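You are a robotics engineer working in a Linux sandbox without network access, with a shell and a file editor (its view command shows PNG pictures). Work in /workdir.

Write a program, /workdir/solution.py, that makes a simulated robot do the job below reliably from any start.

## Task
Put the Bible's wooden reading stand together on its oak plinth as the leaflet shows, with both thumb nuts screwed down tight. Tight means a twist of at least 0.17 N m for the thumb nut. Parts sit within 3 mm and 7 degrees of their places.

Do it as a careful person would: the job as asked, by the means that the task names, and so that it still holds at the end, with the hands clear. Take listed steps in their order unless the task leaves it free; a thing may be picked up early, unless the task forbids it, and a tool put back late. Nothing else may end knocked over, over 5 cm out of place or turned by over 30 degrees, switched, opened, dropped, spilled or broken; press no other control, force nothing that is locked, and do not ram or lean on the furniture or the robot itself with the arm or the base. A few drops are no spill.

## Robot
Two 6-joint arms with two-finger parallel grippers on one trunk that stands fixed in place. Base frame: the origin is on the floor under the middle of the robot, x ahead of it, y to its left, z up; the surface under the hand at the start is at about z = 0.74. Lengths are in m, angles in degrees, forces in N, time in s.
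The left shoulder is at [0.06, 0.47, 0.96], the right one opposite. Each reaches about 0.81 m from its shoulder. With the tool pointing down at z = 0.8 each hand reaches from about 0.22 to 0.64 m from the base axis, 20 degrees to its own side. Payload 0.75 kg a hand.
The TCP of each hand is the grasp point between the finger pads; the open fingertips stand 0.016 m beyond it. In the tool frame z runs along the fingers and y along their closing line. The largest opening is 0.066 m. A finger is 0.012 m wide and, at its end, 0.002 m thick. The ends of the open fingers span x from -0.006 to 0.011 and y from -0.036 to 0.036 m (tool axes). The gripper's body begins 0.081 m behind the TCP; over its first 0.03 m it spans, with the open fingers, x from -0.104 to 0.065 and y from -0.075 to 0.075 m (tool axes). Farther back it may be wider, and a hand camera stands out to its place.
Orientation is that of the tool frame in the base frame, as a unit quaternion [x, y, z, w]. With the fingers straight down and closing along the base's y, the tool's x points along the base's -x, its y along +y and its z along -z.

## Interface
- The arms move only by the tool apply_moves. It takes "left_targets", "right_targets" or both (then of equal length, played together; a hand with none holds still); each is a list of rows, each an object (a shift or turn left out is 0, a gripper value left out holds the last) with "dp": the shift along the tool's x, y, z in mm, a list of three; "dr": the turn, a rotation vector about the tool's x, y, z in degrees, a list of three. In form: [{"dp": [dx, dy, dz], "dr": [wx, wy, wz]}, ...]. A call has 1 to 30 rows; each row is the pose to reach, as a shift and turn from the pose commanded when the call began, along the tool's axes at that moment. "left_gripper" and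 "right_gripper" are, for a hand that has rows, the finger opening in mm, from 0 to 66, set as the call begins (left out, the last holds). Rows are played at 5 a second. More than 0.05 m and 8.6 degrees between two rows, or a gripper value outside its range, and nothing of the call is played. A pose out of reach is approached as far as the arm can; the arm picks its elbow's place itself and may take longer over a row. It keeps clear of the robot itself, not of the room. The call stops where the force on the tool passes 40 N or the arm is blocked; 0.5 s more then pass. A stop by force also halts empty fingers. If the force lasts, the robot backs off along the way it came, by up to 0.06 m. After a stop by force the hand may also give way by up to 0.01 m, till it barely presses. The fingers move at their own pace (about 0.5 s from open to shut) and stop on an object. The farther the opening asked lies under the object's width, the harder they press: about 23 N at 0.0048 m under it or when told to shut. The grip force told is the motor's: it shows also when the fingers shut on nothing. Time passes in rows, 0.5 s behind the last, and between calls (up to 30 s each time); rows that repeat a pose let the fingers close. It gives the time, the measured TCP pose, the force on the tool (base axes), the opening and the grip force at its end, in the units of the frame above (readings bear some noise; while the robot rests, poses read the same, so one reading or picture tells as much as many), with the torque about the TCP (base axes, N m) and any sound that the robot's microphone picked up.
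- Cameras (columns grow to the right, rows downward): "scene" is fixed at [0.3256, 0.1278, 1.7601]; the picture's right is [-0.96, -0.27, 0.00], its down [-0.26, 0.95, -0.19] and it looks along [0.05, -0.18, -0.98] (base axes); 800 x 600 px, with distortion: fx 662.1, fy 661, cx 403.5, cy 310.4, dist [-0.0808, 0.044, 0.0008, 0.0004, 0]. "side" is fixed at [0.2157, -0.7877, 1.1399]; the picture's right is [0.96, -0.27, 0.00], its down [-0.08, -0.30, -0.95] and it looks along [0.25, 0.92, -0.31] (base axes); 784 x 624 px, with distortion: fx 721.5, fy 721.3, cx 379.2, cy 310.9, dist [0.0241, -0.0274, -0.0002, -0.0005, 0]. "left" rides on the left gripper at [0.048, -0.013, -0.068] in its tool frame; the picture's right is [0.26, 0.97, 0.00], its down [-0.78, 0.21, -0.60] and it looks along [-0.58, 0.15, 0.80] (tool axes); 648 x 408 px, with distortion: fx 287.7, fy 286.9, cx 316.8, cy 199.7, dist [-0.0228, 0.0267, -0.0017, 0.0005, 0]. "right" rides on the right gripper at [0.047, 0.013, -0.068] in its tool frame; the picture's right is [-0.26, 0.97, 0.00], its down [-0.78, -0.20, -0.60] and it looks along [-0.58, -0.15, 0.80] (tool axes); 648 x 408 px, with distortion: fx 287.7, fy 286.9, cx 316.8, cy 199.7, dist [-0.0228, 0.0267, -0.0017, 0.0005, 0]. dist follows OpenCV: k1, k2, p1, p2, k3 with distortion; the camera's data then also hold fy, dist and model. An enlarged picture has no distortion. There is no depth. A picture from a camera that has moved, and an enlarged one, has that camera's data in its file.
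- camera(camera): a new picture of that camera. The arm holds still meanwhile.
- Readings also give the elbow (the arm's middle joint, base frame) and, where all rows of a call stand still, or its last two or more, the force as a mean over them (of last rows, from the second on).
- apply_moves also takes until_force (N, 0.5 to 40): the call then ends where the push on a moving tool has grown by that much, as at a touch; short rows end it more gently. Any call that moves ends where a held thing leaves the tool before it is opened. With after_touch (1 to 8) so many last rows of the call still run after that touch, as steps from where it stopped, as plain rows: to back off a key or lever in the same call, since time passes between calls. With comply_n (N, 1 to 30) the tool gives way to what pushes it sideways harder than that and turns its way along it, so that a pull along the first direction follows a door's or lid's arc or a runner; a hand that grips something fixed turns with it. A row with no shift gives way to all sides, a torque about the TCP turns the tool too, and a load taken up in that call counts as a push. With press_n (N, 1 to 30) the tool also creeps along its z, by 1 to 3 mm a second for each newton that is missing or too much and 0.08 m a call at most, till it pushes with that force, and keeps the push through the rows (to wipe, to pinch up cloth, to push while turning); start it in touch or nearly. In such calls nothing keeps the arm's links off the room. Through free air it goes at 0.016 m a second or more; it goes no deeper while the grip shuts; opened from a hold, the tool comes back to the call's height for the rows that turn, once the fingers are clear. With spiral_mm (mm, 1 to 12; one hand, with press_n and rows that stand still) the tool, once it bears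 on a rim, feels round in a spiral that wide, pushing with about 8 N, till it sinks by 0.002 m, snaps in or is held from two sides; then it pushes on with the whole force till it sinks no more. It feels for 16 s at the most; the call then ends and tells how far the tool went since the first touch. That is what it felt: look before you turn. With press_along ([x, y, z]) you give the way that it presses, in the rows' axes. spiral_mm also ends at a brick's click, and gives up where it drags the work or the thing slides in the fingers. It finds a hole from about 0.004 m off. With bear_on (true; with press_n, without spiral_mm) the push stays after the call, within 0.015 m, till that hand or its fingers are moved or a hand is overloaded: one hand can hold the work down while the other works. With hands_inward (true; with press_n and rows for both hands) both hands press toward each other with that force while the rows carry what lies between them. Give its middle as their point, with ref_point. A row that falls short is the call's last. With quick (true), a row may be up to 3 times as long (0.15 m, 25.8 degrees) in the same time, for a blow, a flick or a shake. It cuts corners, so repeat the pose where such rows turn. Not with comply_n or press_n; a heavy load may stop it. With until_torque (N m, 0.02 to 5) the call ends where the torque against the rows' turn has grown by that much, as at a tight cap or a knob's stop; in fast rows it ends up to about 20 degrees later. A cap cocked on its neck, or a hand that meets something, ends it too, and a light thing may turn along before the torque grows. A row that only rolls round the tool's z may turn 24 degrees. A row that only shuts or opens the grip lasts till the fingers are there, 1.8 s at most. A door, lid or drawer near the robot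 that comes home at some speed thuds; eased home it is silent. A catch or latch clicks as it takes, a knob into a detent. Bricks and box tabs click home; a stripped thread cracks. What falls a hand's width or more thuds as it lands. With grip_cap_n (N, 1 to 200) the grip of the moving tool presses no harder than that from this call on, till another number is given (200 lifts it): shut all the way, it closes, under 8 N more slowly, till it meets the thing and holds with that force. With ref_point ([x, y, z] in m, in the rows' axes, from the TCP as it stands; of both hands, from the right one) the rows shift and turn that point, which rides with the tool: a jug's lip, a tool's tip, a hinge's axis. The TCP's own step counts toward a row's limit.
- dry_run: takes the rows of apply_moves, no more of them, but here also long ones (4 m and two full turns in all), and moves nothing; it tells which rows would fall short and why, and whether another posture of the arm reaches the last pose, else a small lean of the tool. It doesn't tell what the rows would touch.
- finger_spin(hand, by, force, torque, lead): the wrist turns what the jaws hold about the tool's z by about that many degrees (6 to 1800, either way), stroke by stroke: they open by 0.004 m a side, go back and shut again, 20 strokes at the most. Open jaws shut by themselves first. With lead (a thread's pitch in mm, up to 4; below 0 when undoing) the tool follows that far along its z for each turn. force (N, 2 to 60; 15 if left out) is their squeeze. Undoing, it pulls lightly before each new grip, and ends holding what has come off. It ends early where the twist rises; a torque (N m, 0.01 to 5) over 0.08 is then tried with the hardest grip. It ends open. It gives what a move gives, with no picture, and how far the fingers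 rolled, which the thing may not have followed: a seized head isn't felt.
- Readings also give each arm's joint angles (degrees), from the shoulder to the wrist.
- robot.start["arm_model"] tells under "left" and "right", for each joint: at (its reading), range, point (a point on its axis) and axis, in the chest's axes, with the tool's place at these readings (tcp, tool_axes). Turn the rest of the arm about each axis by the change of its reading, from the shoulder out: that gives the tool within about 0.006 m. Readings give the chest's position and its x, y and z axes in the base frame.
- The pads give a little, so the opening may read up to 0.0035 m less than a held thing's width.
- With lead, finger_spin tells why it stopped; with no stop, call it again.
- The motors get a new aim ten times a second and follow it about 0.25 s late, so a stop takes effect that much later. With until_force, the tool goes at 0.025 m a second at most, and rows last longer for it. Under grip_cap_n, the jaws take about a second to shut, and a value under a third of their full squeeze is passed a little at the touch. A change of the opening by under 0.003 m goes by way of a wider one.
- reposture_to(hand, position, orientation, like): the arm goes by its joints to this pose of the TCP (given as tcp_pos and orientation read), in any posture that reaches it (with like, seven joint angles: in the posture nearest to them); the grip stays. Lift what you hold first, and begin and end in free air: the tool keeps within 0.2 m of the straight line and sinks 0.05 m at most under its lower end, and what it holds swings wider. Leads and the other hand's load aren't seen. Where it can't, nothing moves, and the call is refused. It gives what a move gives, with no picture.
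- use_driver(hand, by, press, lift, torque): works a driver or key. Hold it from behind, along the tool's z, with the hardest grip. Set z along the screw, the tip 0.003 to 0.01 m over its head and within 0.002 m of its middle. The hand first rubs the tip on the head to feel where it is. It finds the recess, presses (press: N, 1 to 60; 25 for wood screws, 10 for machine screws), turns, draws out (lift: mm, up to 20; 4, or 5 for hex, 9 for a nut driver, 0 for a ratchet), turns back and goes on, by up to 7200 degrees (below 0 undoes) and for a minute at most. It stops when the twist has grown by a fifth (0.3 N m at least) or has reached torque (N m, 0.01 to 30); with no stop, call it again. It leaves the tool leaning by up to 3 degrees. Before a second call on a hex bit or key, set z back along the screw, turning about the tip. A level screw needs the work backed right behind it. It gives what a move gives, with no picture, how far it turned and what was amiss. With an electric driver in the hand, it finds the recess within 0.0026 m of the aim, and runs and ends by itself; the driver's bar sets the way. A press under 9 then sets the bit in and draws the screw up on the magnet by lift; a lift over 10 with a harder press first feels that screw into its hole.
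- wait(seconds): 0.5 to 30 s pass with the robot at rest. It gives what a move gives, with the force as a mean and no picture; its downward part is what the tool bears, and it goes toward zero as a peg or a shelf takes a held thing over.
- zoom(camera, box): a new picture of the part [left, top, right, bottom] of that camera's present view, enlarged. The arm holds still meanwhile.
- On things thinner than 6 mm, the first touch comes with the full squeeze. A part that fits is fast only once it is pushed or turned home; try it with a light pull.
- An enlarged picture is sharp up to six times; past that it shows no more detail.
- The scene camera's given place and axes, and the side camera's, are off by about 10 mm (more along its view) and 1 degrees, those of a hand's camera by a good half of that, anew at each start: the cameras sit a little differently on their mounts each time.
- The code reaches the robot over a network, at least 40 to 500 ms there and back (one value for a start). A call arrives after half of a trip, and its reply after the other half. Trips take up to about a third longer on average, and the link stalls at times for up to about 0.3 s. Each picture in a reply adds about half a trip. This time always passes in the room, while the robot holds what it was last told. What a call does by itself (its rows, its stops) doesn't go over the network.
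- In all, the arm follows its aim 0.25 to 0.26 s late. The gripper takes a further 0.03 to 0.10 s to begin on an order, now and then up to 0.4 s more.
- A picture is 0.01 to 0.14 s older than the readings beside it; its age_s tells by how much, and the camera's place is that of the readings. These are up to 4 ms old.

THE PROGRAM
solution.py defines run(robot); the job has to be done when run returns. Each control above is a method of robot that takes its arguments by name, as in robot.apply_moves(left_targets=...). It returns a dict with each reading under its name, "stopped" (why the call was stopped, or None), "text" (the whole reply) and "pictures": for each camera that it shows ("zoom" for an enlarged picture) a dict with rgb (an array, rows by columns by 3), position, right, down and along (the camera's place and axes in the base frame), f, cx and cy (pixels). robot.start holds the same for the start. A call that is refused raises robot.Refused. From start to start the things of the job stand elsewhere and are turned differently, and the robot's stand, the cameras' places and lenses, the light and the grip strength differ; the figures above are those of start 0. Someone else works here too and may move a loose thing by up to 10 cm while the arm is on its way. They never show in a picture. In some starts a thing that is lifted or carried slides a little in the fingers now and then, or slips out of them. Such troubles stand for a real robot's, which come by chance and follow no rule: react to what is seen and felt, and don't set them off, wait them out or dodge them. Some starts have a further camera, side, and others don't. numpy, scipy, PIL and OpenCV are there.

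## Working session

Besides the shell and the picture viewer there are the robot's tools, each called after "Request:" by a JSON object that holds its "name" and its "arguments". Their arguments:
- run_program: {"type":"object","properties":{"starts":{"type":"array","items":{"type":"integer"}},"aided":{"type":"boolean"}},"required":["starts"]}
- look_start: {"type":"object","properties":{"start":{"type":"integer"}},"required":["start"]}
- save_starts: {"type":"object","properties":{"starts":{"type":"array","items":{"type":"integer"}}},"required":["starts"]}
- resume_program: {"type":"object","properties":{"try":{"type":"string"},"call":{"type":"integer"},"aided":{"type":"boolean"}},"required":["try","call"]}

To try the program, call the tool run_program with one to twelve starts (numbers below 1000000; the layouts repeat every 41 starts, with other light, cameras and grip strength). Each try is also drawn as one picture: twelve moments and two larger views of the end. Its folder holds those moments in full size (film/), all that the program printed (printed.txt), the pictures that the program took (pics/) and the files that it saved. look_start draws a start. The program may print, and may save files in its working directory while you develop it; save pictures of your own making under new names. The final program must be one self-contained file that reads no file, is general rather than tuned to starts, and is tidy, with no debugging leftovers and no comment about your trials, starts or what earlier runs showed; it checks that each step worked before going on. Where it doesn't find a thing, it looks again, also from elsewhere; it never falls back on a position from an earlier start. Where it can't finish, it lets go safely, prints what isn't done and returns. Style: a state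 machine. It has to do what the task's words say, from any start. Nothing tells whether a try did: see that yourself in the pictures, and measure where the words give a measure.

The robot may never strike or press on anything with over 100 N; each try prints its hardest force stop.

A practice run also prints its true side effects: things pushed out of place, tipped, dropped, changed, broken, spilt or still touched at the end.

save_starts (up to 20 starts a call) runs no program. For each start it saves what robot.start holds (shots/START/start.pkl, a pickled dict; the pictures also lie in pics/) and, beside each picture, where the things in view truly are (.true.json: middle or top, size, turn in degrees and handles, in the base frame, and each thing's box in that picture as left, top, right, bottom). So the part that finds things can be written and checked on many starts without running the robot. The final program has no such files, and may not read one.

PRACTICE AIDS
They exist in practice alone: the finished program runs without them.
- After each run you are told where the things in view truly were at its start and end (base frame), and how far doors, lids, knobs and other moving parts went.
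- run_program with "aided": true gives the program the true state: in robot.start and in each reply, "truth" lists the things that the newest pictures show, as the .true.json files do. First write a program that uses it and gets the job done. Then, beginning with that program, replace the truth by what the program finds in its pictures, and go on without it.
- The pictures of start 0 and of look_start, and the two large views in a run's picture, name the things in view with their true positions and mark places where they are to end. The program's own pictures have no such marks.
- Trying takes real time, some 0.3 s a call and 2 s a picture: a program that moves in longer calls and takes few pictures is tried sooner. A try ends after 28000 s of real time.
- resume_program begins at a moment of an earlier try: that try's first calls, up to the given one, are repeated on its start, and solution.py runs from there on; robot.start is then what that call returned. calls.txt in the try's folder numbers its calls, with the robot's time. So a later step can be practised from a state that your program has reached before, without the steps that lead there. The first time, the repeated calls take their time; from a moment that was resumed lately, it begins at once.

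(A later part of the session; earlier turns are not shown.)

```bash
cd /workdir; wc -l src/*; cat src/a_geom.py src/b_shape.py src/c_parts.py
```

```text
   106 src/a_geom.py
   116 src/b_shape.py
   287 src/c_parts.py
   329 src/d_fit.py
   212 src/e_arm.py
   245 src/f_world.py
   231 src/g_find.py
   280 src/h_plan.py
   255 src/i_moves.py
   287 src/j_job.py
  2348 total
import copy
import functools
import itertools
from collections import namedtuple

import cv2
import numpy as np
from scipy.spatial import ConvexHull
from scipy.spatial.transform import Rotation

MM = 0.001
DEG = np.pi / 180
EX, EY, EZ = np.eye(3)
TABLE = 0.74


# ---------------------------------------------------------------- geometry

def frame(rotation=None, place=(0, 0, 0)):
    pose = np.eye(4)
    if rotation is not None:
        pose[:3, :3] = rotation
    pose[:3, 3] = place
    return pose


def shift(x=0.0, y=0.0, z=0.0):
    return frame(None, (x, y, z))


def turn(vector):
    return Rotation.from_rotvec(vector).as_matrix()


def turn_vector(rotation):
    return Rotation.from_matrix(rotation).as_rotvec()


def spin(axis, angle, about=(0, 0, 0)):
    """The motion that turns by an angle round an axis through a point."""
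    rotation = turn(np.asarray(axis, float) * angle)
    return frame(rotation, about - rotation @ about)


def inverse(pose):
    return frame(pose[:3, :3].T, -pose[:3, :3].T @ pose[:3, 3])


def rigid(pose):
    """A pose freed of rounding errors."""
    return frame(turn(turn_vector(pose[:3, :3])), pose[:3, 3])


def carry(pose, points):
    return np.asarray(points, float) @ pose[:3, :3].T + pose[:3, 3]


def unit(vectors):
    vectors = np.asarray(vectors, float)
    return vectors / (np.linalg.norm(vectors, axis=-1, keepdims=True) + 1e-12)


def length(vector):
    return float(np.linalg.norm(vector))


def wrap(angle, period=2 * np.pi):
    return (angle + period / 2) % period - period / 2


def heading(vector):
    return float(np.arctan2(vector[1], vector[0]))


def flat_pose(x, y, z, yaw):
    return frame(turn(EZ * yaw), (x, y, z))


def between(a, b, share):
    rotation = a[:3, :3] @ turn(share * turn_vector(a[:3, :3].T @ b[:3, :3]))
    return frame(rotation, a[:3, 3] + share * (b[:3, 3] - a[:3, 3]))


def apart(a, b):
    """Distance and angle between two poses."""
    return length(a[:3, 3] - b[:3, 3]), length(turn_vector(a[:3, :3].T @ b[:3, :3]))


def difference(a, b):
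    """The shift and the turn, along the base's axes, that lead from pose b to pose a."""
    return np.r_[a[:3, 3] - b[:3, 3], turn_vector(a[:3, :3] @ b[:3, :3].T)]


def raised(pose, height):
    return shift(z=height) @ pose


def backed(pose, distance):
    """A tool pose drawn back along the fingers."""
    return pose @ shift(z=-distance)


def across(axis):
    """Two unit vectors at right angles to an axis and to each other."""
    first = unit(np.cross(axis, EX if abs(axis[0]) < 0.8 else EY))
    return first, np.cross(axis, first)


# ------------------------------------------------------------------ shapes

MAT, OAK, WALNUT, BRASS, WHITE, BLACK = range(6)
# Each material as (log red/green, log green/blue, log brightness).
COLOURS = np.array([(-0.14, 0.03, 0.0), (0.28, 0.45, 0.0), (0.33, 0.2, -0.55),
                    (0.2, 0.95, 0.0), (0.0, 0.0, 0.35), (-0.02, -0.03, -0.95)])


class Shape:
    """A thing as convex solids, which hide what is behind, and as edges. Built in mm."""

    def __init__(self, material):
        self.material = material
        self.solids, self.cones = [], []
        self.points, self.tangents, self.pits = (np.zeros((0, 3)) for _ in range(3))

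    def solid(self, corners, material=None):
        corners = np.asarray(corners, float) * MM
        planes = np.unique(ConvexHull(corners).equations.round(7), axis=0)
        middle = corners.mean(0)
        radius = np.linalg.norm(corners - middle, axis=1).max()
        self.solids.append((planes, middle, radius, material or self.material, corners))

    def edge(self, points, tangents, pits):
        self.points = np.vstack([self.points, points * MM])
        self.tangents = np.vstack([self.tangents, np.broadcast_to(tangents, points.shape)])
        self.pits = np.vstack([self.pits, np.broadcast_to(pits, points.shape)])

    def line(self, a, b, pit=(0, 0, 0), spacing=2.5):
        """A straight edge; pit points to its darker side where it is the rim of a hollow."""
        a, b = np.array(a, float), np.array(b, float)
        count = max(1, round(length(b - a) / spacing))
        self.edge(a + np.outer((np.arange(count) + 0.5) / count, b - a), unit(b - a), pit)

    def ring(self, centre, axis, radius, pit=False):
        u, v = across(axis)
        angles = np.linspace(0, 2 * np.pi, max(16, round(radius * 3)), endpoint=False)
        out = np.outer(np.cos(angles), u) + np.outer(np.sin(angles), v)
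        self.edge(centre + radius * out, np.cross(axis, out), -out * pit)

    def box(self, low, high):
        (x0, y0, z0), (x1, y1, z1) = low, high
        outline = [(x0, y0), (x1, y0), (x1, y1), (x0, y1)]
        self.solid([(x, y, z) for x, y in outline for z in (z0, z1)])
        for a, b in zip(outline, outline[1:] + outline[:1]):
            self.line((*a, z0), (*b, z0))
            self.line((*a, z1), (*b, z1))
            self.line((*a, z0), (*a, z1))

    def plate(self, outline, half):
        """The edges of a (y, z) outline drawn out along x."""
        for a, b in zip(outline, outline[1:] + outline[:1]):
            self.line((-half, *a), (-half, *b))
            self.line((half, *a), (half, *b))
            self.line((-half, *a), (half, *a))

    def slot(self, x, y, z, half_x, half_y):
        outline = [(-half_x, -half_y), (half_x, -half_y), (half_x, half_y), (-half_x, half_y)]
        for a, b in zip(outline, outline[1:] + outline[:1]):
            inward = -unit((a[0] + b[0], a[1] + b[1], 0))
            self.line((x + a[0], y + a[1], z), (x + b[0], y + b[1], z), inward)

    def turned(self, foot, axis, profile, material=None, rings=()):
        """A round body from (place along the axis, radius) pairs."""
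        u, v = across(axis)
        angles = np.arange(16) * np.pi / 8
        out = np.outer(np.cos(angles), u) + np.outer(np.sin(angles), v)
        for (s0, r0), (s1, r1) in zip(profile, profile[1:]):
            a, b = foot + axis * s0, foot + axis * s1
            if s1 > s0:
                self.solid(np.vstack([a + r0 * out, b + r1 * out]), material)
                self.cones.append((a * MM, b * MM, r0 * MM, r1 * MM))
        for s, radius in profile:
            if s in rings:
                self.ring(foot + axis * s, axis, radius)

    @functools.cache
    def skin(self, spacing=2 * MM):
        """Points all over the faces of the solids."""
        points = []
        for *_, corners in self.solids:
            for face in corners[ConvexHull(corners).simplices]:
                sides = np.linalg.norm(np.roll(face, 1, axis=0) - np.roll(face, 2, axis=0), axis=1)
                apex, a, b = np.roll(face, -sides.argmin(), axis=0)
                base = np.linspace(a, b, 2 + int(sides.min() / spacing))
                points.append(np.linspace(base, apex, 2 + int(sides.max() / spacing)).reshape(-1, 3))
        points = np.vstack(points)
        kept = np.unique(np.round(points / (0.7 * spacing)), axis=0, return_index=True)[1]
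        return np.vstack([points[kept]] + [solid[-1] for solid in self.solids if len(solid[-1]) <= 12])

    def distance(self, points):
        """About how far the nearest of these points lies outside the solids."""
        return min((points @ planes[:, :3].T + planes[:, 3]).max(1).min() for planes, *_ in self.solids)

    def edges(self, eye):
        """Points, tangents and pit sides of all edges, with the outlines seen from eye."""
        points, tangents = [self.points], [self.tangents]
        for a, b, r0, r1 in self.cones:
            height, axis = length(b - a), unit(b - a)
            level = (eye - a) @ axis
            out = eye - a - level * axis
            cosine = (r0 + (r1 - r0) * level / height) / (length(out) + 1e-9)
            if abs(cosine) > 0.95:
                continue
            count = max(1, round(height / min(3 * MM, max(1.2 * MM, height / 20))))
            shares = (np.arange(count) + 0.5) / count
            for sign in (1, -1):
                way = cosine * unit(out) + sign * np.sqrt(1 - cosine ** 2) * np.cross(axis, unit(out))
                start, end = a + r0 * way, b + r1 * way
                points.append(start + np.outer(shares, end - start))
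                tangents.append(np.tile(unit(end - start), (count, 1)))
        points = np.vstack(points)
        pits = np.vstack([self.pits, np.zeros((len(points) - len(self.pits), 3))])
        return points, np.vstack(tangents), pits


STUDS = [(-102, -58), (102, -58)]
SLOTS = [(-85, 20), (85, 20)]
NOTCHES = [(-29, 42.3), (5, 76.3), (39, 110.3)]
PEG_HOLES = [-42, 42]
ORIGIN = np.zeros(3)


def plinth_shape():
    shape = Shape(OAK)
    shape.box((-120, -80, 0), (120, 80, 19))
    for x, y in SLOTS:
        shape.slot(x, y, 19, 7.0, 40.8)
    for x, y in STUDS:
        shape.turned(np.array([x, y, 0]), EZ, [(19, 2.8), (42, 2.8), (44, 1.8)], BRASS, rings=(44,))
    return shape


def ledge_shape():
    shape = Shape(WALNUT)
    shape.box((-120, -19, 0), (120, 19, 14))
    for x, _ in STUDS:
        shape.ring(np.array([x, 0, 14]), EZ, 4.5, pit=True)
    for x in PEG_HOLES:
        shape.ring(np.array([x, 0, 14]), EZ, 5.0, pit=True)
    return shape


def nut_shape():
    shape = Shape(BRASS)
    shape.turned(ORIGIN, EZ, [(0, 7.5), (4, 7.5), (4, 12.2), (15, 12.2)], rings=(0, 4, 15))
    for z in (0, 15):
        shape.ring(z * EZ, EZ, 3.0, pit=True)
    return shape


def side_shape():
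    shape = Shape(OAK)

    def piece(outline):
        shape.solid([(x, y, z) for x in (-6, 6) for y, z in outline])

    tooth = [(-55, 12), (-55, 33.5)]
    outline = [(40, 12), (40, 0), (-40, 0), (-40, 12)] + tooth
    piece([(y, z) for y in (-40, 40) for z in (0, 13)])
    for y, z in NOTCHES:
        front, back = [(y - 8, z + 9), (y - 5.7, z + 7)], [(y + 5.7, z + 19.5), (y + 8, z + 25)]
        piece(tooth + front + [(y - 5.7, 12)])
        piece([(y - 7, 12), (y - 7, z), (55, z), (55, 12)])
        outline += front + [(y - 5.7, z), (y + 5.7, z)] + back
        tooth = [(y + 5.7, 12)] + back
    horn = [(52, 140), (55, 140), (55, 12)]
    piece(tooth + horn)
    shape.plate(outline + horn, 6)
    return shape


def rail_shape():
    shape = Shape(WALNUT)
    end = [(77, 7.85), (79, 5), (91.5, 5), (93.5, 7.85), (104, 7.85), (106, 6.5)]
    shape.turned(ORIGIN, EX, [(-s, r) for s, r in end[::-1]] + end, rings=(-106, -93.5, -77, 77, 93.5, 106))
    return shape


def peg_shape():
    shape = Shape(BRASS)
    profile = [(0, 3), (2, 3.9), (12, 3.9), (12, 6.4), (29, 6.4), (34, 4), (45, 4), (49.5, 6.4), (53, 6.4), (58, 3.3)]
    shape.turned(ORIGIN, EZ, profile, rings=(0, 12, 58))
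    return shape


def block_shape():
    shape = Shape(WHITE)
    shape.box((-95, -55, 0), (95, 55, 18))
    return shape


def cradle_shape():
    shape = Shape(WHITE)
    shape.box((-60, -72, 0), (60, 72, 4))
    for low, high in ((-60, -48), (48, 60)):
        shape.solid([(x, y, z) for x in (low, high) for y in (-72, 72) for z in (0, 12)])
        for start, end in ((-72, -57), (-39, -9), (9, 39), (57, 72)):
            shape.box((low, start, 4), (high, end, 21))
    return shape


def finger_shape(opening):
    """Both fingers in the tool frame, at an opening in m."""
    return fingers_apart(round(opening / MM * 2) / 2)


@functools.cache
def fingers_apart(millimetres):
    shape = Shape(BLACK)
    for sign in (1, -1):
        def at(x, y, z):
            return x, sign * (y + millimetres / 2), z
        tip = [at(x, y, 16) for x in (8.5, -1.3) for y in (0, 1.6)]
        root = [at(x, y, -24) for x in (16.5, -15.5) for y in (3.8, 19.1)]
        shape.solid(tip + root)
        shape.solid(root + [at(x, y, z) for x, z in ((20, -35), (-23, -47)) for y in (4, 23)])
        shape.solid([at(x, y, z) for x, z in ((20, -35), (27, -44), (31, -56), (28, -80), (-35, -80), (-23, -47))
                     for y in (5, 25)])
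        for a, b in ((tip[0], tip[2]), (tip[0], tip[1]), (tip[1], root[1]), (tip[2], root[2])):
            shape.line(a, b, spacing=1.5 if b in tip else 3)
    return shape


def palm_shape():
    """The gripper's body, camera, housing and wrist in the tool frame."""
    shape = Shape(BLACK)
    for xs, ys, zs in (((-30, 30), (-75, 75), (-110, -78)), ((30, 66), (-26, 26), (-104, -74)),
                       ((-116, -30), (-26, 26), (-142, -81)), ((-30, 30), (-30, 30), (-230, -110))):
        shape.solid([(x, y, z) for x in xs for y in ys for z in zs])
    return shape


def link_shape():
    shape = Shape(BLACK)
    shape.turned(ORIGIN, EZ, [(-45, 45), (345, 45)])
    return shape


def nominal_mount(side):
    """The hand camera's pose in the tool frame; side is 1 for the left hand, -1 for the right."""
    axes = np.array([(0.2559 * side, 0.9667, 0), (-0.7757, 0.2053 * side, -0.5967), (-0.5769, 0.1529 * side, 0.8025)])
    return rigid(frame(axes.T, (0.0475, -0.0127 * side, -0.0675)))


PLINTH, LEDGE, NUT, SIDE, RAIL, PEG = (
    plinth_shape(), ledge_shape(), nut_shape(), side_shape(), rail_shape(), peg_shape())
BLOCK, CRADLE, PALM, LINK = block_shape(), cradle_shape(), palm_shape(), link_shape()


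# ------------------------------------------------------------------ grasps

class Grasp:
    """A pose of the tool in a part's frame, given by where the fingertips' middle goes (mm)."""

    def __init__(self, tips, approach, closing, width, cost, room=9, off_axis=3.5):
        rotation = np.array([np.cross(closing, approach), closing, approach]).T
        self.pose = frame(rotation, (np.asarray(tips, float) - rotation @ (off_axis, 0, 16)) * MM)
        self.width, self.cost = width * MM, cost
        self.opening = min(width + 2 * room, 66) * MM

    def moved_to(self, pose):
        grasp = copy.copy(self)
        grasp.pose, grasp.cost = pose, 0.0
        return grasp

    def narrowed(self):
        grasp = copy.copy(self)
        grasp.opening = min(self.opening, self.width + 8 * MM)
        return grasp


def leaning(degrees, way):
    """The direction that leans from straight down towards a level one."""
    return np.sin(degrees * DEG) * way - np.cos(degrees * DEG) * EZ


def plinth_grasps():
    return [Grasp((end * 105.7, y, 10), leaning(tilt, EY), sign * EX, 28.7, abs(tilt) / 20 + abs(y) / 40, room=3.5)
            for end in (1, -1) for y in (-2, 20, 42) for tilt in range(-48, 49, 12) for sign in (1, -1)]


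def ledge_grasps(places=(0, -20, 20)):
    return [Grasp((x, 0, 5 + abs(tilt) / 18), leaning(tilt, EX), EY, 38, abs(tilt) / 15 + abs(x) / 15, off_axis=0)
            for x in places for tilt in range(-45, 46, 15)]


def nut_grasps():
    upright = [Grasp((0, 0, 4.5), -EZ, EY, 24, 0, off_axis=0)]
    slanted = [Grasp(9.5 * EZ + 4 * leaning(tilt, EX), leaning(tilt, EX), EY, 24, 1 + min(abs(tilt), 180 - abs(tilt)) / 20)
               for tilt in (-135, -155, 180, 155, 135, -90, 90, -45, -25, 25, 45)]
    return upright + slanted


def side_grasps():
    spots = [(-38, 30), (-15, 32), (-13, 52), (-10, 66), (15, 35), (15, 55), (22, 74), (22, 90), (42, 50), (42, 75), (44, 98)]
    grasps = []
    for sign in (1, -1):
        for y, z in spots:
            for tilt in range(-180, 180, 12):
                way = leaning(tilt, EY)
                cost = np.hypot(y - 10, (z - 60) / 2) / 25 + min(abs(tilt), 60) / 60
                grasps.append(Grasp((0, y, z) + 8 * way, way, sign * EX, 12, cost, room=10))
        for face in (1, -1):
            for tilt in range(-40, 41, 20):
                way = face * np.cos(tilt * DEG) * EX + np.sin(tilt * DEG) * EZ
                tips = (face * (3.5 - abs(tilt) / 14), 32.85, 88 + tilt / 10)
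                grasps.append(Grasp(tips, way, sign * EY, 44.3, 4 + abs(tilt) / 20, room=3))
    kept, lens = [], nominal_mount(1)[:3, 3] * (1, 0, 1)
    for grasp in grasps:
        points = carry(inverse(grasp.pose), SIDE.skin(6 * MM))
        view = np.linalg.norm(points - lens, axis=1).min()
        grasp.cost += max(0, 45 * MM - view) / (20 * MM)
        if PALM.distance(points) > 7 * MM and view > 25 * MM:
            kept.append(grasp)
    return kept


def rail_grasps(places=(0, -30, 30, -65, 65), depths=(9, 5.5)):
    return [Grasp((x, 0, abs(tilt) / 12 - depth), leaning(tilt, EX), EY, 16,
                  (9 - depth) / 7 + abs(tilt) / 20 + abs(x) / 20, room=8)
            for x in places for tilt in range(-45, 46, 15) for depth in depths]


def peg_grasps():
    """Grasps by the body and by the head, leaving out those in which the camera would see the peg end on."""
    def grasp(height, depth, tilt, cost):
        way = leaning(tilt, EX)
        return Grasp(height * EZ + depth * way, way, EY, 12.8, cost + abs(abs(tilt) - 25) / 50 + (tilt > 0) / 2, room=8)

    tilts = (0, -20, -35, -48, -58, -75, -90, 75, 90)
    return ([grasp(height, depth, tilt, cost) for tilt in (*tilts, -110, -130, 48, 58, 110, 130)
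             for height, depth, cost in ((22.5, 6, 0), (21, 3.5, 1))] + [grasp(51.5, 5, tilt, 2.5) for tilt in tilts])


def lengthwise_peg_grasps():
    return [Grasp((3, 0, 29), EX, sign * EZ, 58, 4, room=4) for sign in (1, -1)]


def turns(axis, count):
    return [spin(axis, 2 * np.pi * k / count) for k in range(count)]


def lying(axis, degrees, height):
    return shift(z=height * MM) @ spin(axis, degrees * DEG)


class Joint:
    """How a part goes down into its seat; given in mm."""

    AROUND = [(1.8 * np.cos(angle), 1.8 * np.sin(angle)) for angle in np.array([0, 180, 60, 240, 120, 300]) * DEG]

    def __init__(self, entry, home=4.8, stride=3.5, lag=3, spirals=0, asides=AROUND):
        self.entry = entry * MM  # how far above its place it first meets its counterpart
        self.home = home * MM  # how near to its place it has to sink to count as being in
        self.stride = stride * MM  # the steps in which it is lowered
        self.lag = lag * MM  # how far it stays behind its aim when it has landed on a rim
        self.spirals = spirals  # in how many tries it may be felt in
        self.aims = np.array([(0, 0), (0, 0), *asides]) * MM  # where it is tried, from where its seat is seen


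class Kind:
    """A kind of thing: its grasps, the turns that leave it alike, and the ways it can rest."""

    def __init__(self, name, shape, grasps=(), alike=(np.eye(4),), rests=(np.eye(4),), joint=Joint(0),
                 seen_from_above=False, seats=(), spare_grasps=()):
        self.name, self.shape, self.grasps, self.alike, self.rests = name, shape, grasps, alike, rests
        self.cramped_grasps = [grasp.narrowed() for grasp in (*grasps, *spare_grasps)]
        self.joint = joint
        self.seats = seats  # the kinds that it holds ready, and where
        self.seen_from_above = seen_from_above  # whether it shows past the hand that holds it


plinth_kind = Kind("plinth", PLINTH, plinth_grasps())
ledge_kind = Kind("ledge bar", LEDGE, ledge_grasps(), turns(EZ, 2), seen_from_above=True,
                  joint=Joint(27, stride=2.5, asides=Joint.AROUND + [(3.6, 0), (-3.6, 0)]),
                  spare_grasps=ledge_grasps((-30, 30, -55, 55, -75, 75, -95, 95)))
nut_kind = Kind("thumb nut", NUT, nut_grasps(), turns(EZ, 12), joint=Joint(4.5, home=2.2, stride=7, lag=9),
                rests=[np.eye(4), lying(EX, 180, 15)] + [lying(EX, way, 12) @ shift(z=-0.009) for way in (90, -90)])
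side_kind = Kind("notched side", SIDE, side_grasps(), joint=Joint(12, spirals=2), seen_from_above=True,
                 rests=[lying(EY, way, 6) @ shift(z=-0.06) for way in (90, -90)] + [np.eye(4)])
rail_kind = Kind("round rail", RAIL, rail_grasps(), [a @ b for a in turns(EX, 24) for b in turns(EZ, 2)],
                 rests=[lying(EX, 0, 8)], seen_from_above=True,
                 joint=Joint(20, home=3, stride=7, lag=3.5, asides=[(2.5, 0), (-2.5, 0), (4.5, 0), (-4.5, 0)]),
                 spare_grasps=rail_grasps((0, -30, 30, -65, 65), [3]) + rail_grasps((-99, 99), (5.5, 3)))
peg_kind = Kind("page peg", PEG, peg_grasps(), turns(EZ, 24), rests=[lying(EY, 90, 6.4) @ shift(z=-0.029)],
                joint=Joint(12, spirals=2), spare_grasps=lengthwise_peg_grasps())
block_kind = Kind("parts block", BLOCK, seats=[(side_kind, shift(x * MM, 0, 6 * MM)) for x in (65, 5)]
                  + [(peg_kind, shift(-60 * MM, y * MM, 6 * MM)) for y in (28, -28)])
cradle_kind = Kind("rail cradle", CRADLE, seats=[(rail_kind, shift(0, y * MM, 20 * MM)) for y in (-48, 0, 48)])

HOLDERS = (plinth_kind, block_kind, cradle_kind)
NEEDED = {plinth_kind: 1, ledge_kind: 1, nut_kind: 2, side_kind: 2, rail_kind: 3, peg_kind: 2}
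# The leaflet's steps: what goes where on the plinth.
STEPS = ([(ledge_kind, shift(0, STUDS[0][1] * MM, 19 * MM))]
         + [(nut_kind, shift(x * MM, y * MM, 33 * MM)) for x, y in STUDS]
         + [(side_kind, shift(x * MM, y * MM, 7 * MM)) for x, y in SLOTS]
         + [(rail_kind, shift(0, (SLOTS[0][1] + y) * MM, (z + 12.5) * MM)) for y, z in NOTCHES]
         + [(peg_kind, shift(x * MM, STUDS[0][1] * MM, 21 * MM)) for x in PEG_HOLES])
NUT_TRAVEL = 6.5 * MM
plinth_kind.seats = STEPS + [(kind, raised(seat, NUT_TRAVEL)) for kind, seat in STEPS if kind is nut_kind]
```

```bash
cd /workdir; cat src/e_arm.py src/f_world.py
```

```text
# -------------------------------------------------------------------- arms

UPPER_ARM, UPPER_BEND, FOREARM, HAND = 0.3059, 11.31 * DEG, 0.3, 0.2
LOWEST = np.array([-175, -104, 2, -175, -105, -175]) * DEG
HIGHEST = np.array([175, 70, 178, 175, 126, 175]) * DEG
# How far each soft joint hangs from its command, and how far friction holds it back.
SAG = np.array([0, 0.6, -0.3, -0.1, 0.9, 0]) * DEG
PLAY = np.array([0.1, 0.7, 0.25, 0.1, 0.15, 0.1]) * DEG
# How large the errors of the six joint readings and of the arm's place may be.
ERROR_SIZES = np.r_[np.array([1.2, 0.7, 0.7, 3.5, 1.5, 1.5]) * DEG, np.array([13, 13, 7]) * MM]
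DOWN = np.diag([-1.0, 1.0, -1.0])
WIDE = 0.066


def about_y(angle):
    c, s = np.cos(angle), np.sin(angle)
    return np.array([[c, 0, s], [0, 1, 0], [-s, 0, c]])


def about_z(angle):
    c, s = np.cos(angle), np.sin(angle)
    return np.array([[c, -s, 0], [s, c, 0], [0, 0, 1]])


class Arm:
    """One arm. Its poses are true ones: the readings less the errors that its camera has shown."""

    def __init__(self, robot, name):
        self.robot, self.name = robot, name
        self.side = 1 if name == "left" else -1
        self.shoulder = np.array([0.06, 0.47 * self.side, 0.96])
        self.mount = nominal_mount(self.side)
        self.errors, self.doubt = np.zeros(9), np.diag(ERROR_SIZES ** 2)
        self.residue = np.eye(4)
        self.mat, self.grasp = None, None
        self.rest = frame(DOWN, (0.32, 0.58 * self.side, 1.03))
        self.take(robot.start)
        self.forget_command()

    def take(self, reply):
        self.reply = reply
        rotation = Rotation.from_quat(reply[self.name + "_orientation"]).as_matrix()
        self.read = frame(rotation, reply[self.name + "_tcp_pos"])
        self.opening = reply[self.name + "_opening"]
        told = np.delete(reply[self.name + "_joint angles"], 2) * DEG
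        self.joints = told + wrap(self.solve(self.read, np.sign(told[4]))[0] - told)

    def forget_command(self):
        self.command, self.trend = self.joints - SAG, np.zeros(6)

    @property
    def pose(self):
        return self.pose_at(self.joints)

    def modelled(self, joints, errors):
        return shift(*errors[6:]) @ self.links(joints + errors[:6])[2]

    def pose_at(self, joints):
        return self.modelled(joints, self.errors) @ self.residue

    def reach(self, pose):
        """The joint readings for a true pose, and how much of the arm's length is to spare."""
        joints, spare = self.solve(shift(*-self.errors[6:]) @ pose @ inverse(self.residue))
        return joints - self.errors[:6], spare

    def joints_for(self, pose):
        return self.reach(pose)[0]

    def sensitivity(self):
        here = self.modelled(self.joints, self.errors)
        return np.array([difference(self.modelled(self.joints, self.errors + 1e-5 * step), here)
                         for step in np.eye(9)]).T / 1e-5

    def slack(self):
        """What is unknown about the hand's true pose."""
        sensitivity = self.sensitivity()
        slack = Slack(self.pose[:3, 3], 1.2, 0.35)
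        slack.scale = np.linalg.cholesky(sensitivity @ self.doubt @ sensitivity.T + slack.scale ** 2)
        return slack

    def learn(self, slack):
        """Takes in where a picture has shown the hand to be."""
        seen = slack.motion() @ self.pose
        expected = slack.scale @ slack.scale.T
        gain = self.doubt @ self.sensitivity().T @ np.linalg.inv(expected)
        self.errors = self.errors + gain @ difference(seen, self.modelled(self.joints, self.errors))
        self.doubt = self.doubt - gain @ (expected - slack.scale @ slack.doubt @ slack.scale.T) @ gain.T
        self.doubt += 0.004 * np.diag(ERROR_SIZES ** 2)
        self.residue = inverse(self.modelled(self.joints, self.errors)) @ seen

    def links(self, joints):
        """Elbow, wrist and the tool's read pose at these joint angles."""
        waist, shoulder, elbow, roll, pitch, tool = joints
        base = about_z(-self.side * waist)
        elbow_at = self.shoulder + UPPER_ARM * base @ about_y(shoulder + UPPER_BEND)[:, 2]
        rotation = base @ about_y(shoulder + elbow)
        wrist_at = elbow_at + FOREARM * rotation[:, 2]
        rotation = rotation @ about_z(-self.side * roll) @ about_y(pitch) @ about_z(-self.side * tool)
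        return elbow_at, wrist_at, frame(rotation, wrist_at + HAND * rotation[:, 2])

    def bodies(self, slacks=(), margin=3 * MM):
        """The arm as bodies that hide things; the fingers come first."""
        elbow, wrist, _ = self.links(self.joints + self.errors[:6])
        bodies = [Body(finger_shape(self.opening), self.pose, slacks, False, margin),
                  Body(PALM, self.pose, slacks, False, 3 * margin)]
        for a, b in ((self.shoulder, elbow), (elbow, wrist)):
            axes = np.array([*across(unit(b - a)), unit(b - a)]).T
            bodies.append(Body(LINK, frame(axes, a + self.errors[6:]), measured=False))
        return bodies

    def solve(self, read, bend=1):
        """The joint angles for a read pose, and how much of the arm's length is to spare."""
        wrist = read[:3, 3] - HAND * read[:3, 2] - self.shoulder
        cosine = (wrist @ wrist - UPPER_ARM ** 2 - FOREARM ** 2) / (2 * UPPER_ARM * FOREARM)
        elbow = np.arccos(np.clip(cosine, -1, 1))
        upper = np.arctan2(np.hypot(*wrist[:2]), wrist[2]) - np.arctan2(
            FOREARM * np.sin(elbow), UPPER_ARM + FOREARM * np.cos(elbow))
        rest = (about_z(heading(wrist)) @ about_y(upper + elbow)).T @ read[:3, :3]
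        joints = np.array([-self.side * heading(wrist), upper - UPPER_BEND, elbow + UPPER_BEND,
                           -self.side * np.arctan2(bend * rest[1, 2], bend * rest[0, 2]),
                           bend * np.arccos(np.clip(rest[2, 2], -1, 1)),
                           -self.side * np.arctan2(bend * rest[2, 1], -bend * rest[2, 0])])
        return joints, UPPER_ARM + FOREARM - length(wrist)

    def rows(self, commands):
        back = inverse(self.links(self.command)[2])
        steps = [back @ self.links(command)[2] for command in commands]
        return [{"dp": (step[:3, 3] / MM).tolist(), "dr": (turn_vector(step[:3, :3]) / DEG).tolist()}
                for step in steps]

    def play(self, path, learn=0.6, opening=None, **options):
        """Runs through a few sets of joint angles, leading each joint by its friction."""
        commands, last = [], self.joints
        distance, angle = apart(self.links(self.command + SAG)[2], self.links(path[0])[2])
        lead_in = np.linspace(last, path[0], 2 + int(max(distance / 0.042, angle / (7.5 * DEG))))[1:-1]
        for joints in [*lead_in, *path]:
            self.trend = np.clip(self.trend + (joints - last) / (0.15 * DEG), -1, 1)
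            commands.append(joints - SAG + self.trend * PLAY)
            last = joints
        if opening is not None:
            options[self.name + "_gripper"] = float(np.clip(opening / MM, 0, 66))
        reply = self.robot.apply_moves(**{self.name + "_targets": self.rows(commands)}, **options)
        self.take(reply)
        self.command = commands[-1] - learn * np.clip(last - self.joints, -DEG, DEG)
        short = "out of reach" in reply["text"] and apart(self.pose, self.pose_at(last))[0] > 12 * MM
        if reply["stopped"] or short:
            self.forget_command()
        return reply["stopped"] or (short and "kept short of its aim")

    def follow(self, path, pace=1.0, **options):
        """Goes through sets of joint angles in rows of a fitting size; tells why it was stopped."""
        corners = [self.joints, *path]
        fine = np.vstack([np.linspace(a, b, 2 + int(np.abs(b - a).max() / (2 * DEG))) for a, b in zip(corners, path)])
        poses = [self.links(joints)[2] for joints in fine]
        gone = np.cumsum([0] + [max(d / 0.032, a / (6.5 * DEG), 1e-6) for d, a in map(apart, poses, poses[1:])])
        marks = np.linspace(0, gone[-1], 2 + int(gone[-1] / pace))[1:]
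        rows = [np.array([np.interp(mark, gone, angles) for angles in fine.T]) for mark in [*marks, gone[-1]]]
        for k in range(0, len(rows), 28):
            stopped = self.play(rows[k:k + 28], learn=0.4 if k + 28 >= len(rows) else 0, **options)
            if stopped:
                return stopped
        return None

    def straight(self, pose):
        distance, angle = apart(self.pose, pose)
        count = max(1, int(np.ceil(max(distance / 0.015, angle / (5 * DEG)))))
        return [self.joints_for(between(self.pose, pose, (k + 1) / count)) for k in range(count)]

    def move(self, pose, pace=0.5, **options):
        return self.follow(self.straight(pose), pace, **options)

    def grip(self, opening, **options):
        options[self.name + "_gripper"] = float(np.clip(opening / MM, 0, 66))
        self.take(self.robot.apply_moves(**{self.name + "_targets": [{}, {}]}, **options))

    def roll(self, angle, sink=0.0, step=23 * DEG, **options):
        """Turns the last joint alone to an angle while sinking along the fingers; tells why it was stopped."""
        twist = -self.side * (angle - self.command[5])
        count = max(1, int(np.ceil(abs(twist) / step)))
        rows = [{"dp": [0, 0, sink / MM * k / count], "dr": [0, 0, twist / DEG * k / count]} for k in range(1, count + 1)]
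        reply = self.robot.apply_moves(**{self.name + "_targets": rows}, **options)
        self.take(reply)
        if reply["stopped"]:
            self.forget_command()
        else:
            self.command = np.r_[self.solve(self.links(self.command)[2] @ shift(z=sink))[0][:5], angle]
        return reply["stopped"]

    def feel_in(self, newtons, millimetres):
        """Presses straight down and feels round in a spiral till the load sinks in."""
        self.take(self.robot.apply_moves(**{self.name + "_targets": [{}, {}]}, press_n=newtons, spiral_mm=millimetres,
                                         press_along=(-self.pose[2, :3]).tolist()))
        self.forget_command()

    @property
    def borne(self):
        """Whether something pushes the hand up harder than the joints' friction would."""
        return self.reply[self.name + "_wrist_force"][2] > 9

    @property
    def twist(self):
        """The torque with which the hand turns something clockwise round its fingers."""
        return -float(self.read[:3, 2] @ self.reply[self.name + "_wrist_torque"])

    def picture(self):
        """A picture of the hand's camera, whose place also tells where the arm has crept to."""
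        picture = self.robot.camera(camera=self.name)["pictures"][self.name]
        self.read = camera_pose(picture) @ inverse(nominal_mount(self.side))
        self.joints = self.joints + wrap(self.solve(self.read, np.sign(self.joints[4]))[0] - self.joints)
        return picture


# ------------------------------------------------------------------- world

ON_TABLE = ((3, 3, 0), (0, 0, 1.5))
IN_SEAT = ((1.5, 1.5, 0.5), (1, 1, 1))
IN_HAND = ((2.5, 0.5, 2.5), (1, 3.5, 1))
LEANING = ((3, 3, 1.5), (2, 2, 2))
PADS = np.array([3.5, 0, 8]) * MM  # where the fingers bear on a part, in the tool frame


class Thing:
    """A thing on the table, or carried by a hand or by another thing."""

    def __init__(self, kind, pose):
        self.kind, self.shape = kind, kind.shape
        self.carrier, self.local, self.freedom = None, pose, ON_TABLE
        self.support, self.seen, self.colour = 0.0, 0.0, 0.0
        self.proved = False

    @property
    def pose(self):
        return self.local if self.carrier is None else self.carrier.pose @ self.local

    @property
    def held(self):
        return isinstance(self.carrier, Arm)

    @property
    def shown(self):
        """Whether the last look bore it out."""
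        return self.seen > 6 and self.support > 0.45 and self.colour > 0.3

    @property
    def gainsaid(self):
        """Whether the last look had its place in sight and did not bear it out."""
        return self.seen > 6 and not self.shown

    def put(self, pose):
        self.local = pose if self.carrier is None else inverse(self.carrier.pose) @ pose

    def attach(self, carrier, freedom):
        """From now on it moves with the carrier, and is that unsure (mm, degrees) along the carrier's axes."""
        pose = self.pose
        self.carrier, self.freedom = carrier, freedom
        self.put(pose)

    def slack(self, widen=1):
        millimetres, degrees = np.array(self.freedom) * widen
        if self.carrier is None:
            return Slack(self.pose[:3, 3], millimetres, degrees)
        pivot = carry(self.carrier.pose, PADS) if self.held else self.pose[:3, 3]
        return Slack(pivot, millimetres, degrees, self.carrier.pose[:3, :3])

    def points(self, spacing=2 * MM):
        return carry(self.pose, self.shape.skin(spacing))


class World:
    """The arms and the things, kept in step with what the cameras show."""

    def __init__(self, robot):
        self.robot = robot
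        self.arms = self.left, self.right = Arm(robot, "left"), Arm(robot, "right")
        self.things, self.decoys, self.clutter = [], [], Clutter()
        self.scene, self.scene_error, self.scene_known = None, np.eye(4), False

    def other(self, arm):
        return self.left if arm is self.right else self.right

    def all(self, kind):
        return [thing for thing in self.things if thing.kind is kind]

    def missing(self, kind):
        return max(0, NEEDED[kind] - len(self.all(kind)))

    def add(self, kind, pose):
        self.things.append(Thing(kind, pose))
        return self.things[-1]

    def forget(self, thing):
        self.things = [each for each in self.things if thing not in (each, each.carrier)]

    def load(self, arm):
        return next((thing for thing in self.things if thing.carrier is arm), None)

    def riders(self, holder):
        return [thing for thing in self.things if thing.carrier is holder]

    def scene_view(self):
        picture = self.robot.camera(camera="scene")["pictures"]["scene"]
        self.scene = View(picture, self.scene_error @ camera_pose(picture))
        self.scene.mat = self.scene.mat_tone()
        return self.scene

    def close_view(self, point, half):
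        """An enlarged picture of the scene camera round a point, if that is in its field."""
        size, middle = self.scene.size, self.scene.project(point)
        if not self.scene.inside(middle):
            return None
        halves = size / size.min() * half * self.scene.focal[0] / length(point - self.scene.pose[:3, 3])
        halves = np.clip(halves, size / 12, size / 2)
        middle = np.clip(middle, halves, size - halves)
        box = [int(value) for value in (*(middle - halves), *(middle + halves))]
        picture = self.robot.zoom(camera="scene", box=box)["pictures"]["zoom"]
        return View(picture, self.scene_error @ camera_pose(picture), mat=self.scene.mat)

    def hand_view(self, arm):
        picture = arm.picture()
        return View(picture, arm.pose @ arm.mount, mat=arm.mat)

    def relief(self, things):
        """The height of these things over the table, cell by cell."""
        heights = np.zeros(MAP_SIZE, np.float32)
        for points in (thing.points() for thing in things):
            np.maximum.at(heights, cells(points), points[:, 2] - TABLE)
        return heights

    def hiding(self, arm=None, slacks=None):
        """The parts of both arms that may hide things from a hand's camera or from the scene camera."""
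        bodies = []
        for each in self.arms:
            chain = slacks[each] if slacks else ()
            bodies += each.bodies(chain, 1.2 * MM)[:1] if each is arm else each.bodies(chain)
        return bodies

    def calibrate(self, arm):
        """Finds the hand camera's place on its mount from the outlines of the fingers."""
        pictures = []
        for opening in (0.02, WIDE):
            arm.grip(opening)
            pictures.append((arm.picture(), finger_shape(arm.opening)))
        arm.mat = View(pictures[-1][0]).mat_tone()
        mount = nominal_mount(arm.side)
        for start in [ORIGIN] + [sign * 1.5 * axis for axis in np.eye(3) for sign in (1, -1)]:
            slack = Slack(mount[:3, 3], np.array([4.5, 3.5, 6.5]), 0.5)
            slack.value[:3] = start
            sights = [(View(picture, mount, [slack]), [Body(shape, np.eye(4))]) for picture, shape in pictures]
            fit(sights, 60)
            if min(bodies[0].support for _, bodies in sights) > 0.7:
                arm.mount = sights[0][0].pose
                return True
        return False

    def calibrate_scene(self, anchors):
        """Finds the scene camera's height and lean from things that are known to lie on the table."""
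        views = [self.close_view(thing.pose[:3, 3], 0.16) for thing in anchors]
        error = Slack(self.scene.pose[:3, 3], np.array([8, 8, 14]), np.array([0.8, 0.8, 0.1]))
        slacks = {thing: [Slack(thing.pose[:3, 3], np.array([20, 20, 0]), np.array([0, 0, 2]))]
                  for thing in self.things if thing.carrier is None}
        bodies = {thing: Body(thing.shape, thing.pose, slacks[thing.carrier or thing]) for thing in self.things}
        for view in views:
            view.slacks = [error]
        fit([(view, list(bodies.values()) + self.hiding()) for view in views], 12)
        self.scene_known = all(bodies[thing].support > 0.5 for thing in anchors)
        if self.scene_known:
            self.scene_error = error.motion() @ self.scene_error
            self.scene.guess = error.motion() @ self.scene.guess
            for thing in slacks:
                thing.put(bodies[thing].pose)

    def look(self, arm, target=None, above=False, radius=24):
        """Corrects the hand and all that its camera shows; tells whether the target was borne out.

        With above, the scene camera's picture of the target is taken in too; with no arm, that camera alone.
        """
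        views = [self.hand_view(arm)] if arm else []
        if (above and self.scene_known) or not arm:
            views += filter(None, [self.close_view(target.pose[:3, 3], 0.17)])
        views = views or [self.scene_view()]
        load = arm and self.load(arm)
        needed = {thing: 1 for thing in (target, load) if thing}
        slacks, bodies = self.match(arm, views, radius, needed)
        if load and load.gainsaid:
            self.find_in_hand(arm, views[0])
        if any(thing.gainsaid for thing in needed):
            needed = {thing: 3 if thing.gainsaid and thing is not load else 1 for thing in needed}
            slacks, bodies = self.match(arm, views, radius * max(needed.values()) ** 0.7, needed)
        shown = [thing for thing in bodies if thing.shown]
        if arm and sum(thing.seen for thing in shown if thing.carrier is not arm) > 25:
            for each in self.arms:
                if each is arm or self.load(each) in shown:
                    each.learn(slacks[each][0])
        for thing in shown:
            guess = bodies[thing].guess
            thing.local = rigid(thing.local @ inverse(guess) @ slacks[thing][0].motion() @ guess)
        self.view = views[0]
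        return target is None or target.shown

    def find_in_hand(self, arm, view):
        """Finds where a held part is between the fingers, even if it has slid or turned a good way."""
        load, view = self.load(arm), copy.copy(view)
        view.slacks = []
        others = [Body(thing.shape, thing.pose, measured=False) for thing in self.things if thing is not load]
        others += self.hiding(arm)

        def rated(pose, bonus=0.0):
            body = Body(load.shape, pose, [load.slack(1.3)])
            fit([(view, [body] + others)], 24)
            return bonus + body.seen * body.support / (body.seen + 4), body.pose

        marks = [rated(load.pose, 0.12)]
        if marks[0][0] < 0.72:
            material = load.shape.material
            credit = np.select([view.covered([body for body in others if body.shape.material in (material, BLACK)]),
                                view.shows(material), view.materials < WHITE], [0, 1, -1], 0)
            pads, steps = carry(arm.pose, PADS), np.linspace(-24, 24, 9) * MM
            poses = [shift(*arm.pose[:3, :3] @ (x, 0, z)) @ spin(arm.pose[:3, 1], degrees * DEG, pads) @ load.pose
                     for x in steps for z in steps for degrees in range(-30, 31, 10)]
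            poses = [pose for pose in poses if load.shape.distance(carry(inverse(pose), [pads])) < 4 * MM
                     and load.shape.distance(carry(inverse(pose), [view.pose[:3, 3]])) > 12 * MM]
            poses.sort(key=lambda pose: -credit[view.covered([Body(load.shape, pose)])].sum())
            marks += map(rated, poses[:5])
        mark, pose = max(marks, key=lambda each: each[0])
        if mark > 0.42:
            load.put(rigid(pose))

    def match(self, arm, views, radius, widened):
        """Fits all things that are near to the views, and once more without those that do not fit."""
        eye = views[0].pose[:3, 3]
        near = [thing for thing in self.things if any(
            view.inside(view.project(thing.points(10 * MM)), -10).any() for view in views)]
        doubted = [thing for thing in near if thing not in widened
                   and np.linalg.norm(thing.points(10 * MM) - eye, axis=1).min() > 0.16 + 1.3 * (eye[2] - TABLE)]
        for thing in self.things:
            thing.support = thing.seen = thing.colour = 0.0
        for _ in range(2):
            slacks = {None: [], **{each: [each.slack()] for each in self.arms}}
            for thing in sorted(self.things, key=lambda thing: isinstance(thing.carrier, Thing)):
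                slacks[thing] = [thing.slack(widened.get(thing, 1))] + slacks[thing.carrier]
            bodies = {thing: Body(thing.shape, thing.pose, slacks[thing], thing not in doubted) for thing in near}
            views[0].slacks = slacks[arm]
            sights = [(view, list(bodies.values()) + self.hiding(arm if view is views[0] else None, slacks))
                      for view in views]
            fit(sights, int(radius))
            measured = [thing for thing in near if thing not in doubted]
            for thing in measured:
                body = bodies[thing]
                thing.support, thing.seen = body.support, body.seen
                thing.colour = max(view.colour_match(body, [b for b in shown if b is not body]) for view, shown in sights)
            wrong = [thing for thing in measured if thing.seen > 12 and not thing.shown and thing not in widened]
            if not wrong:
                break
            doubted += wrong
        return slacks, bodies
```

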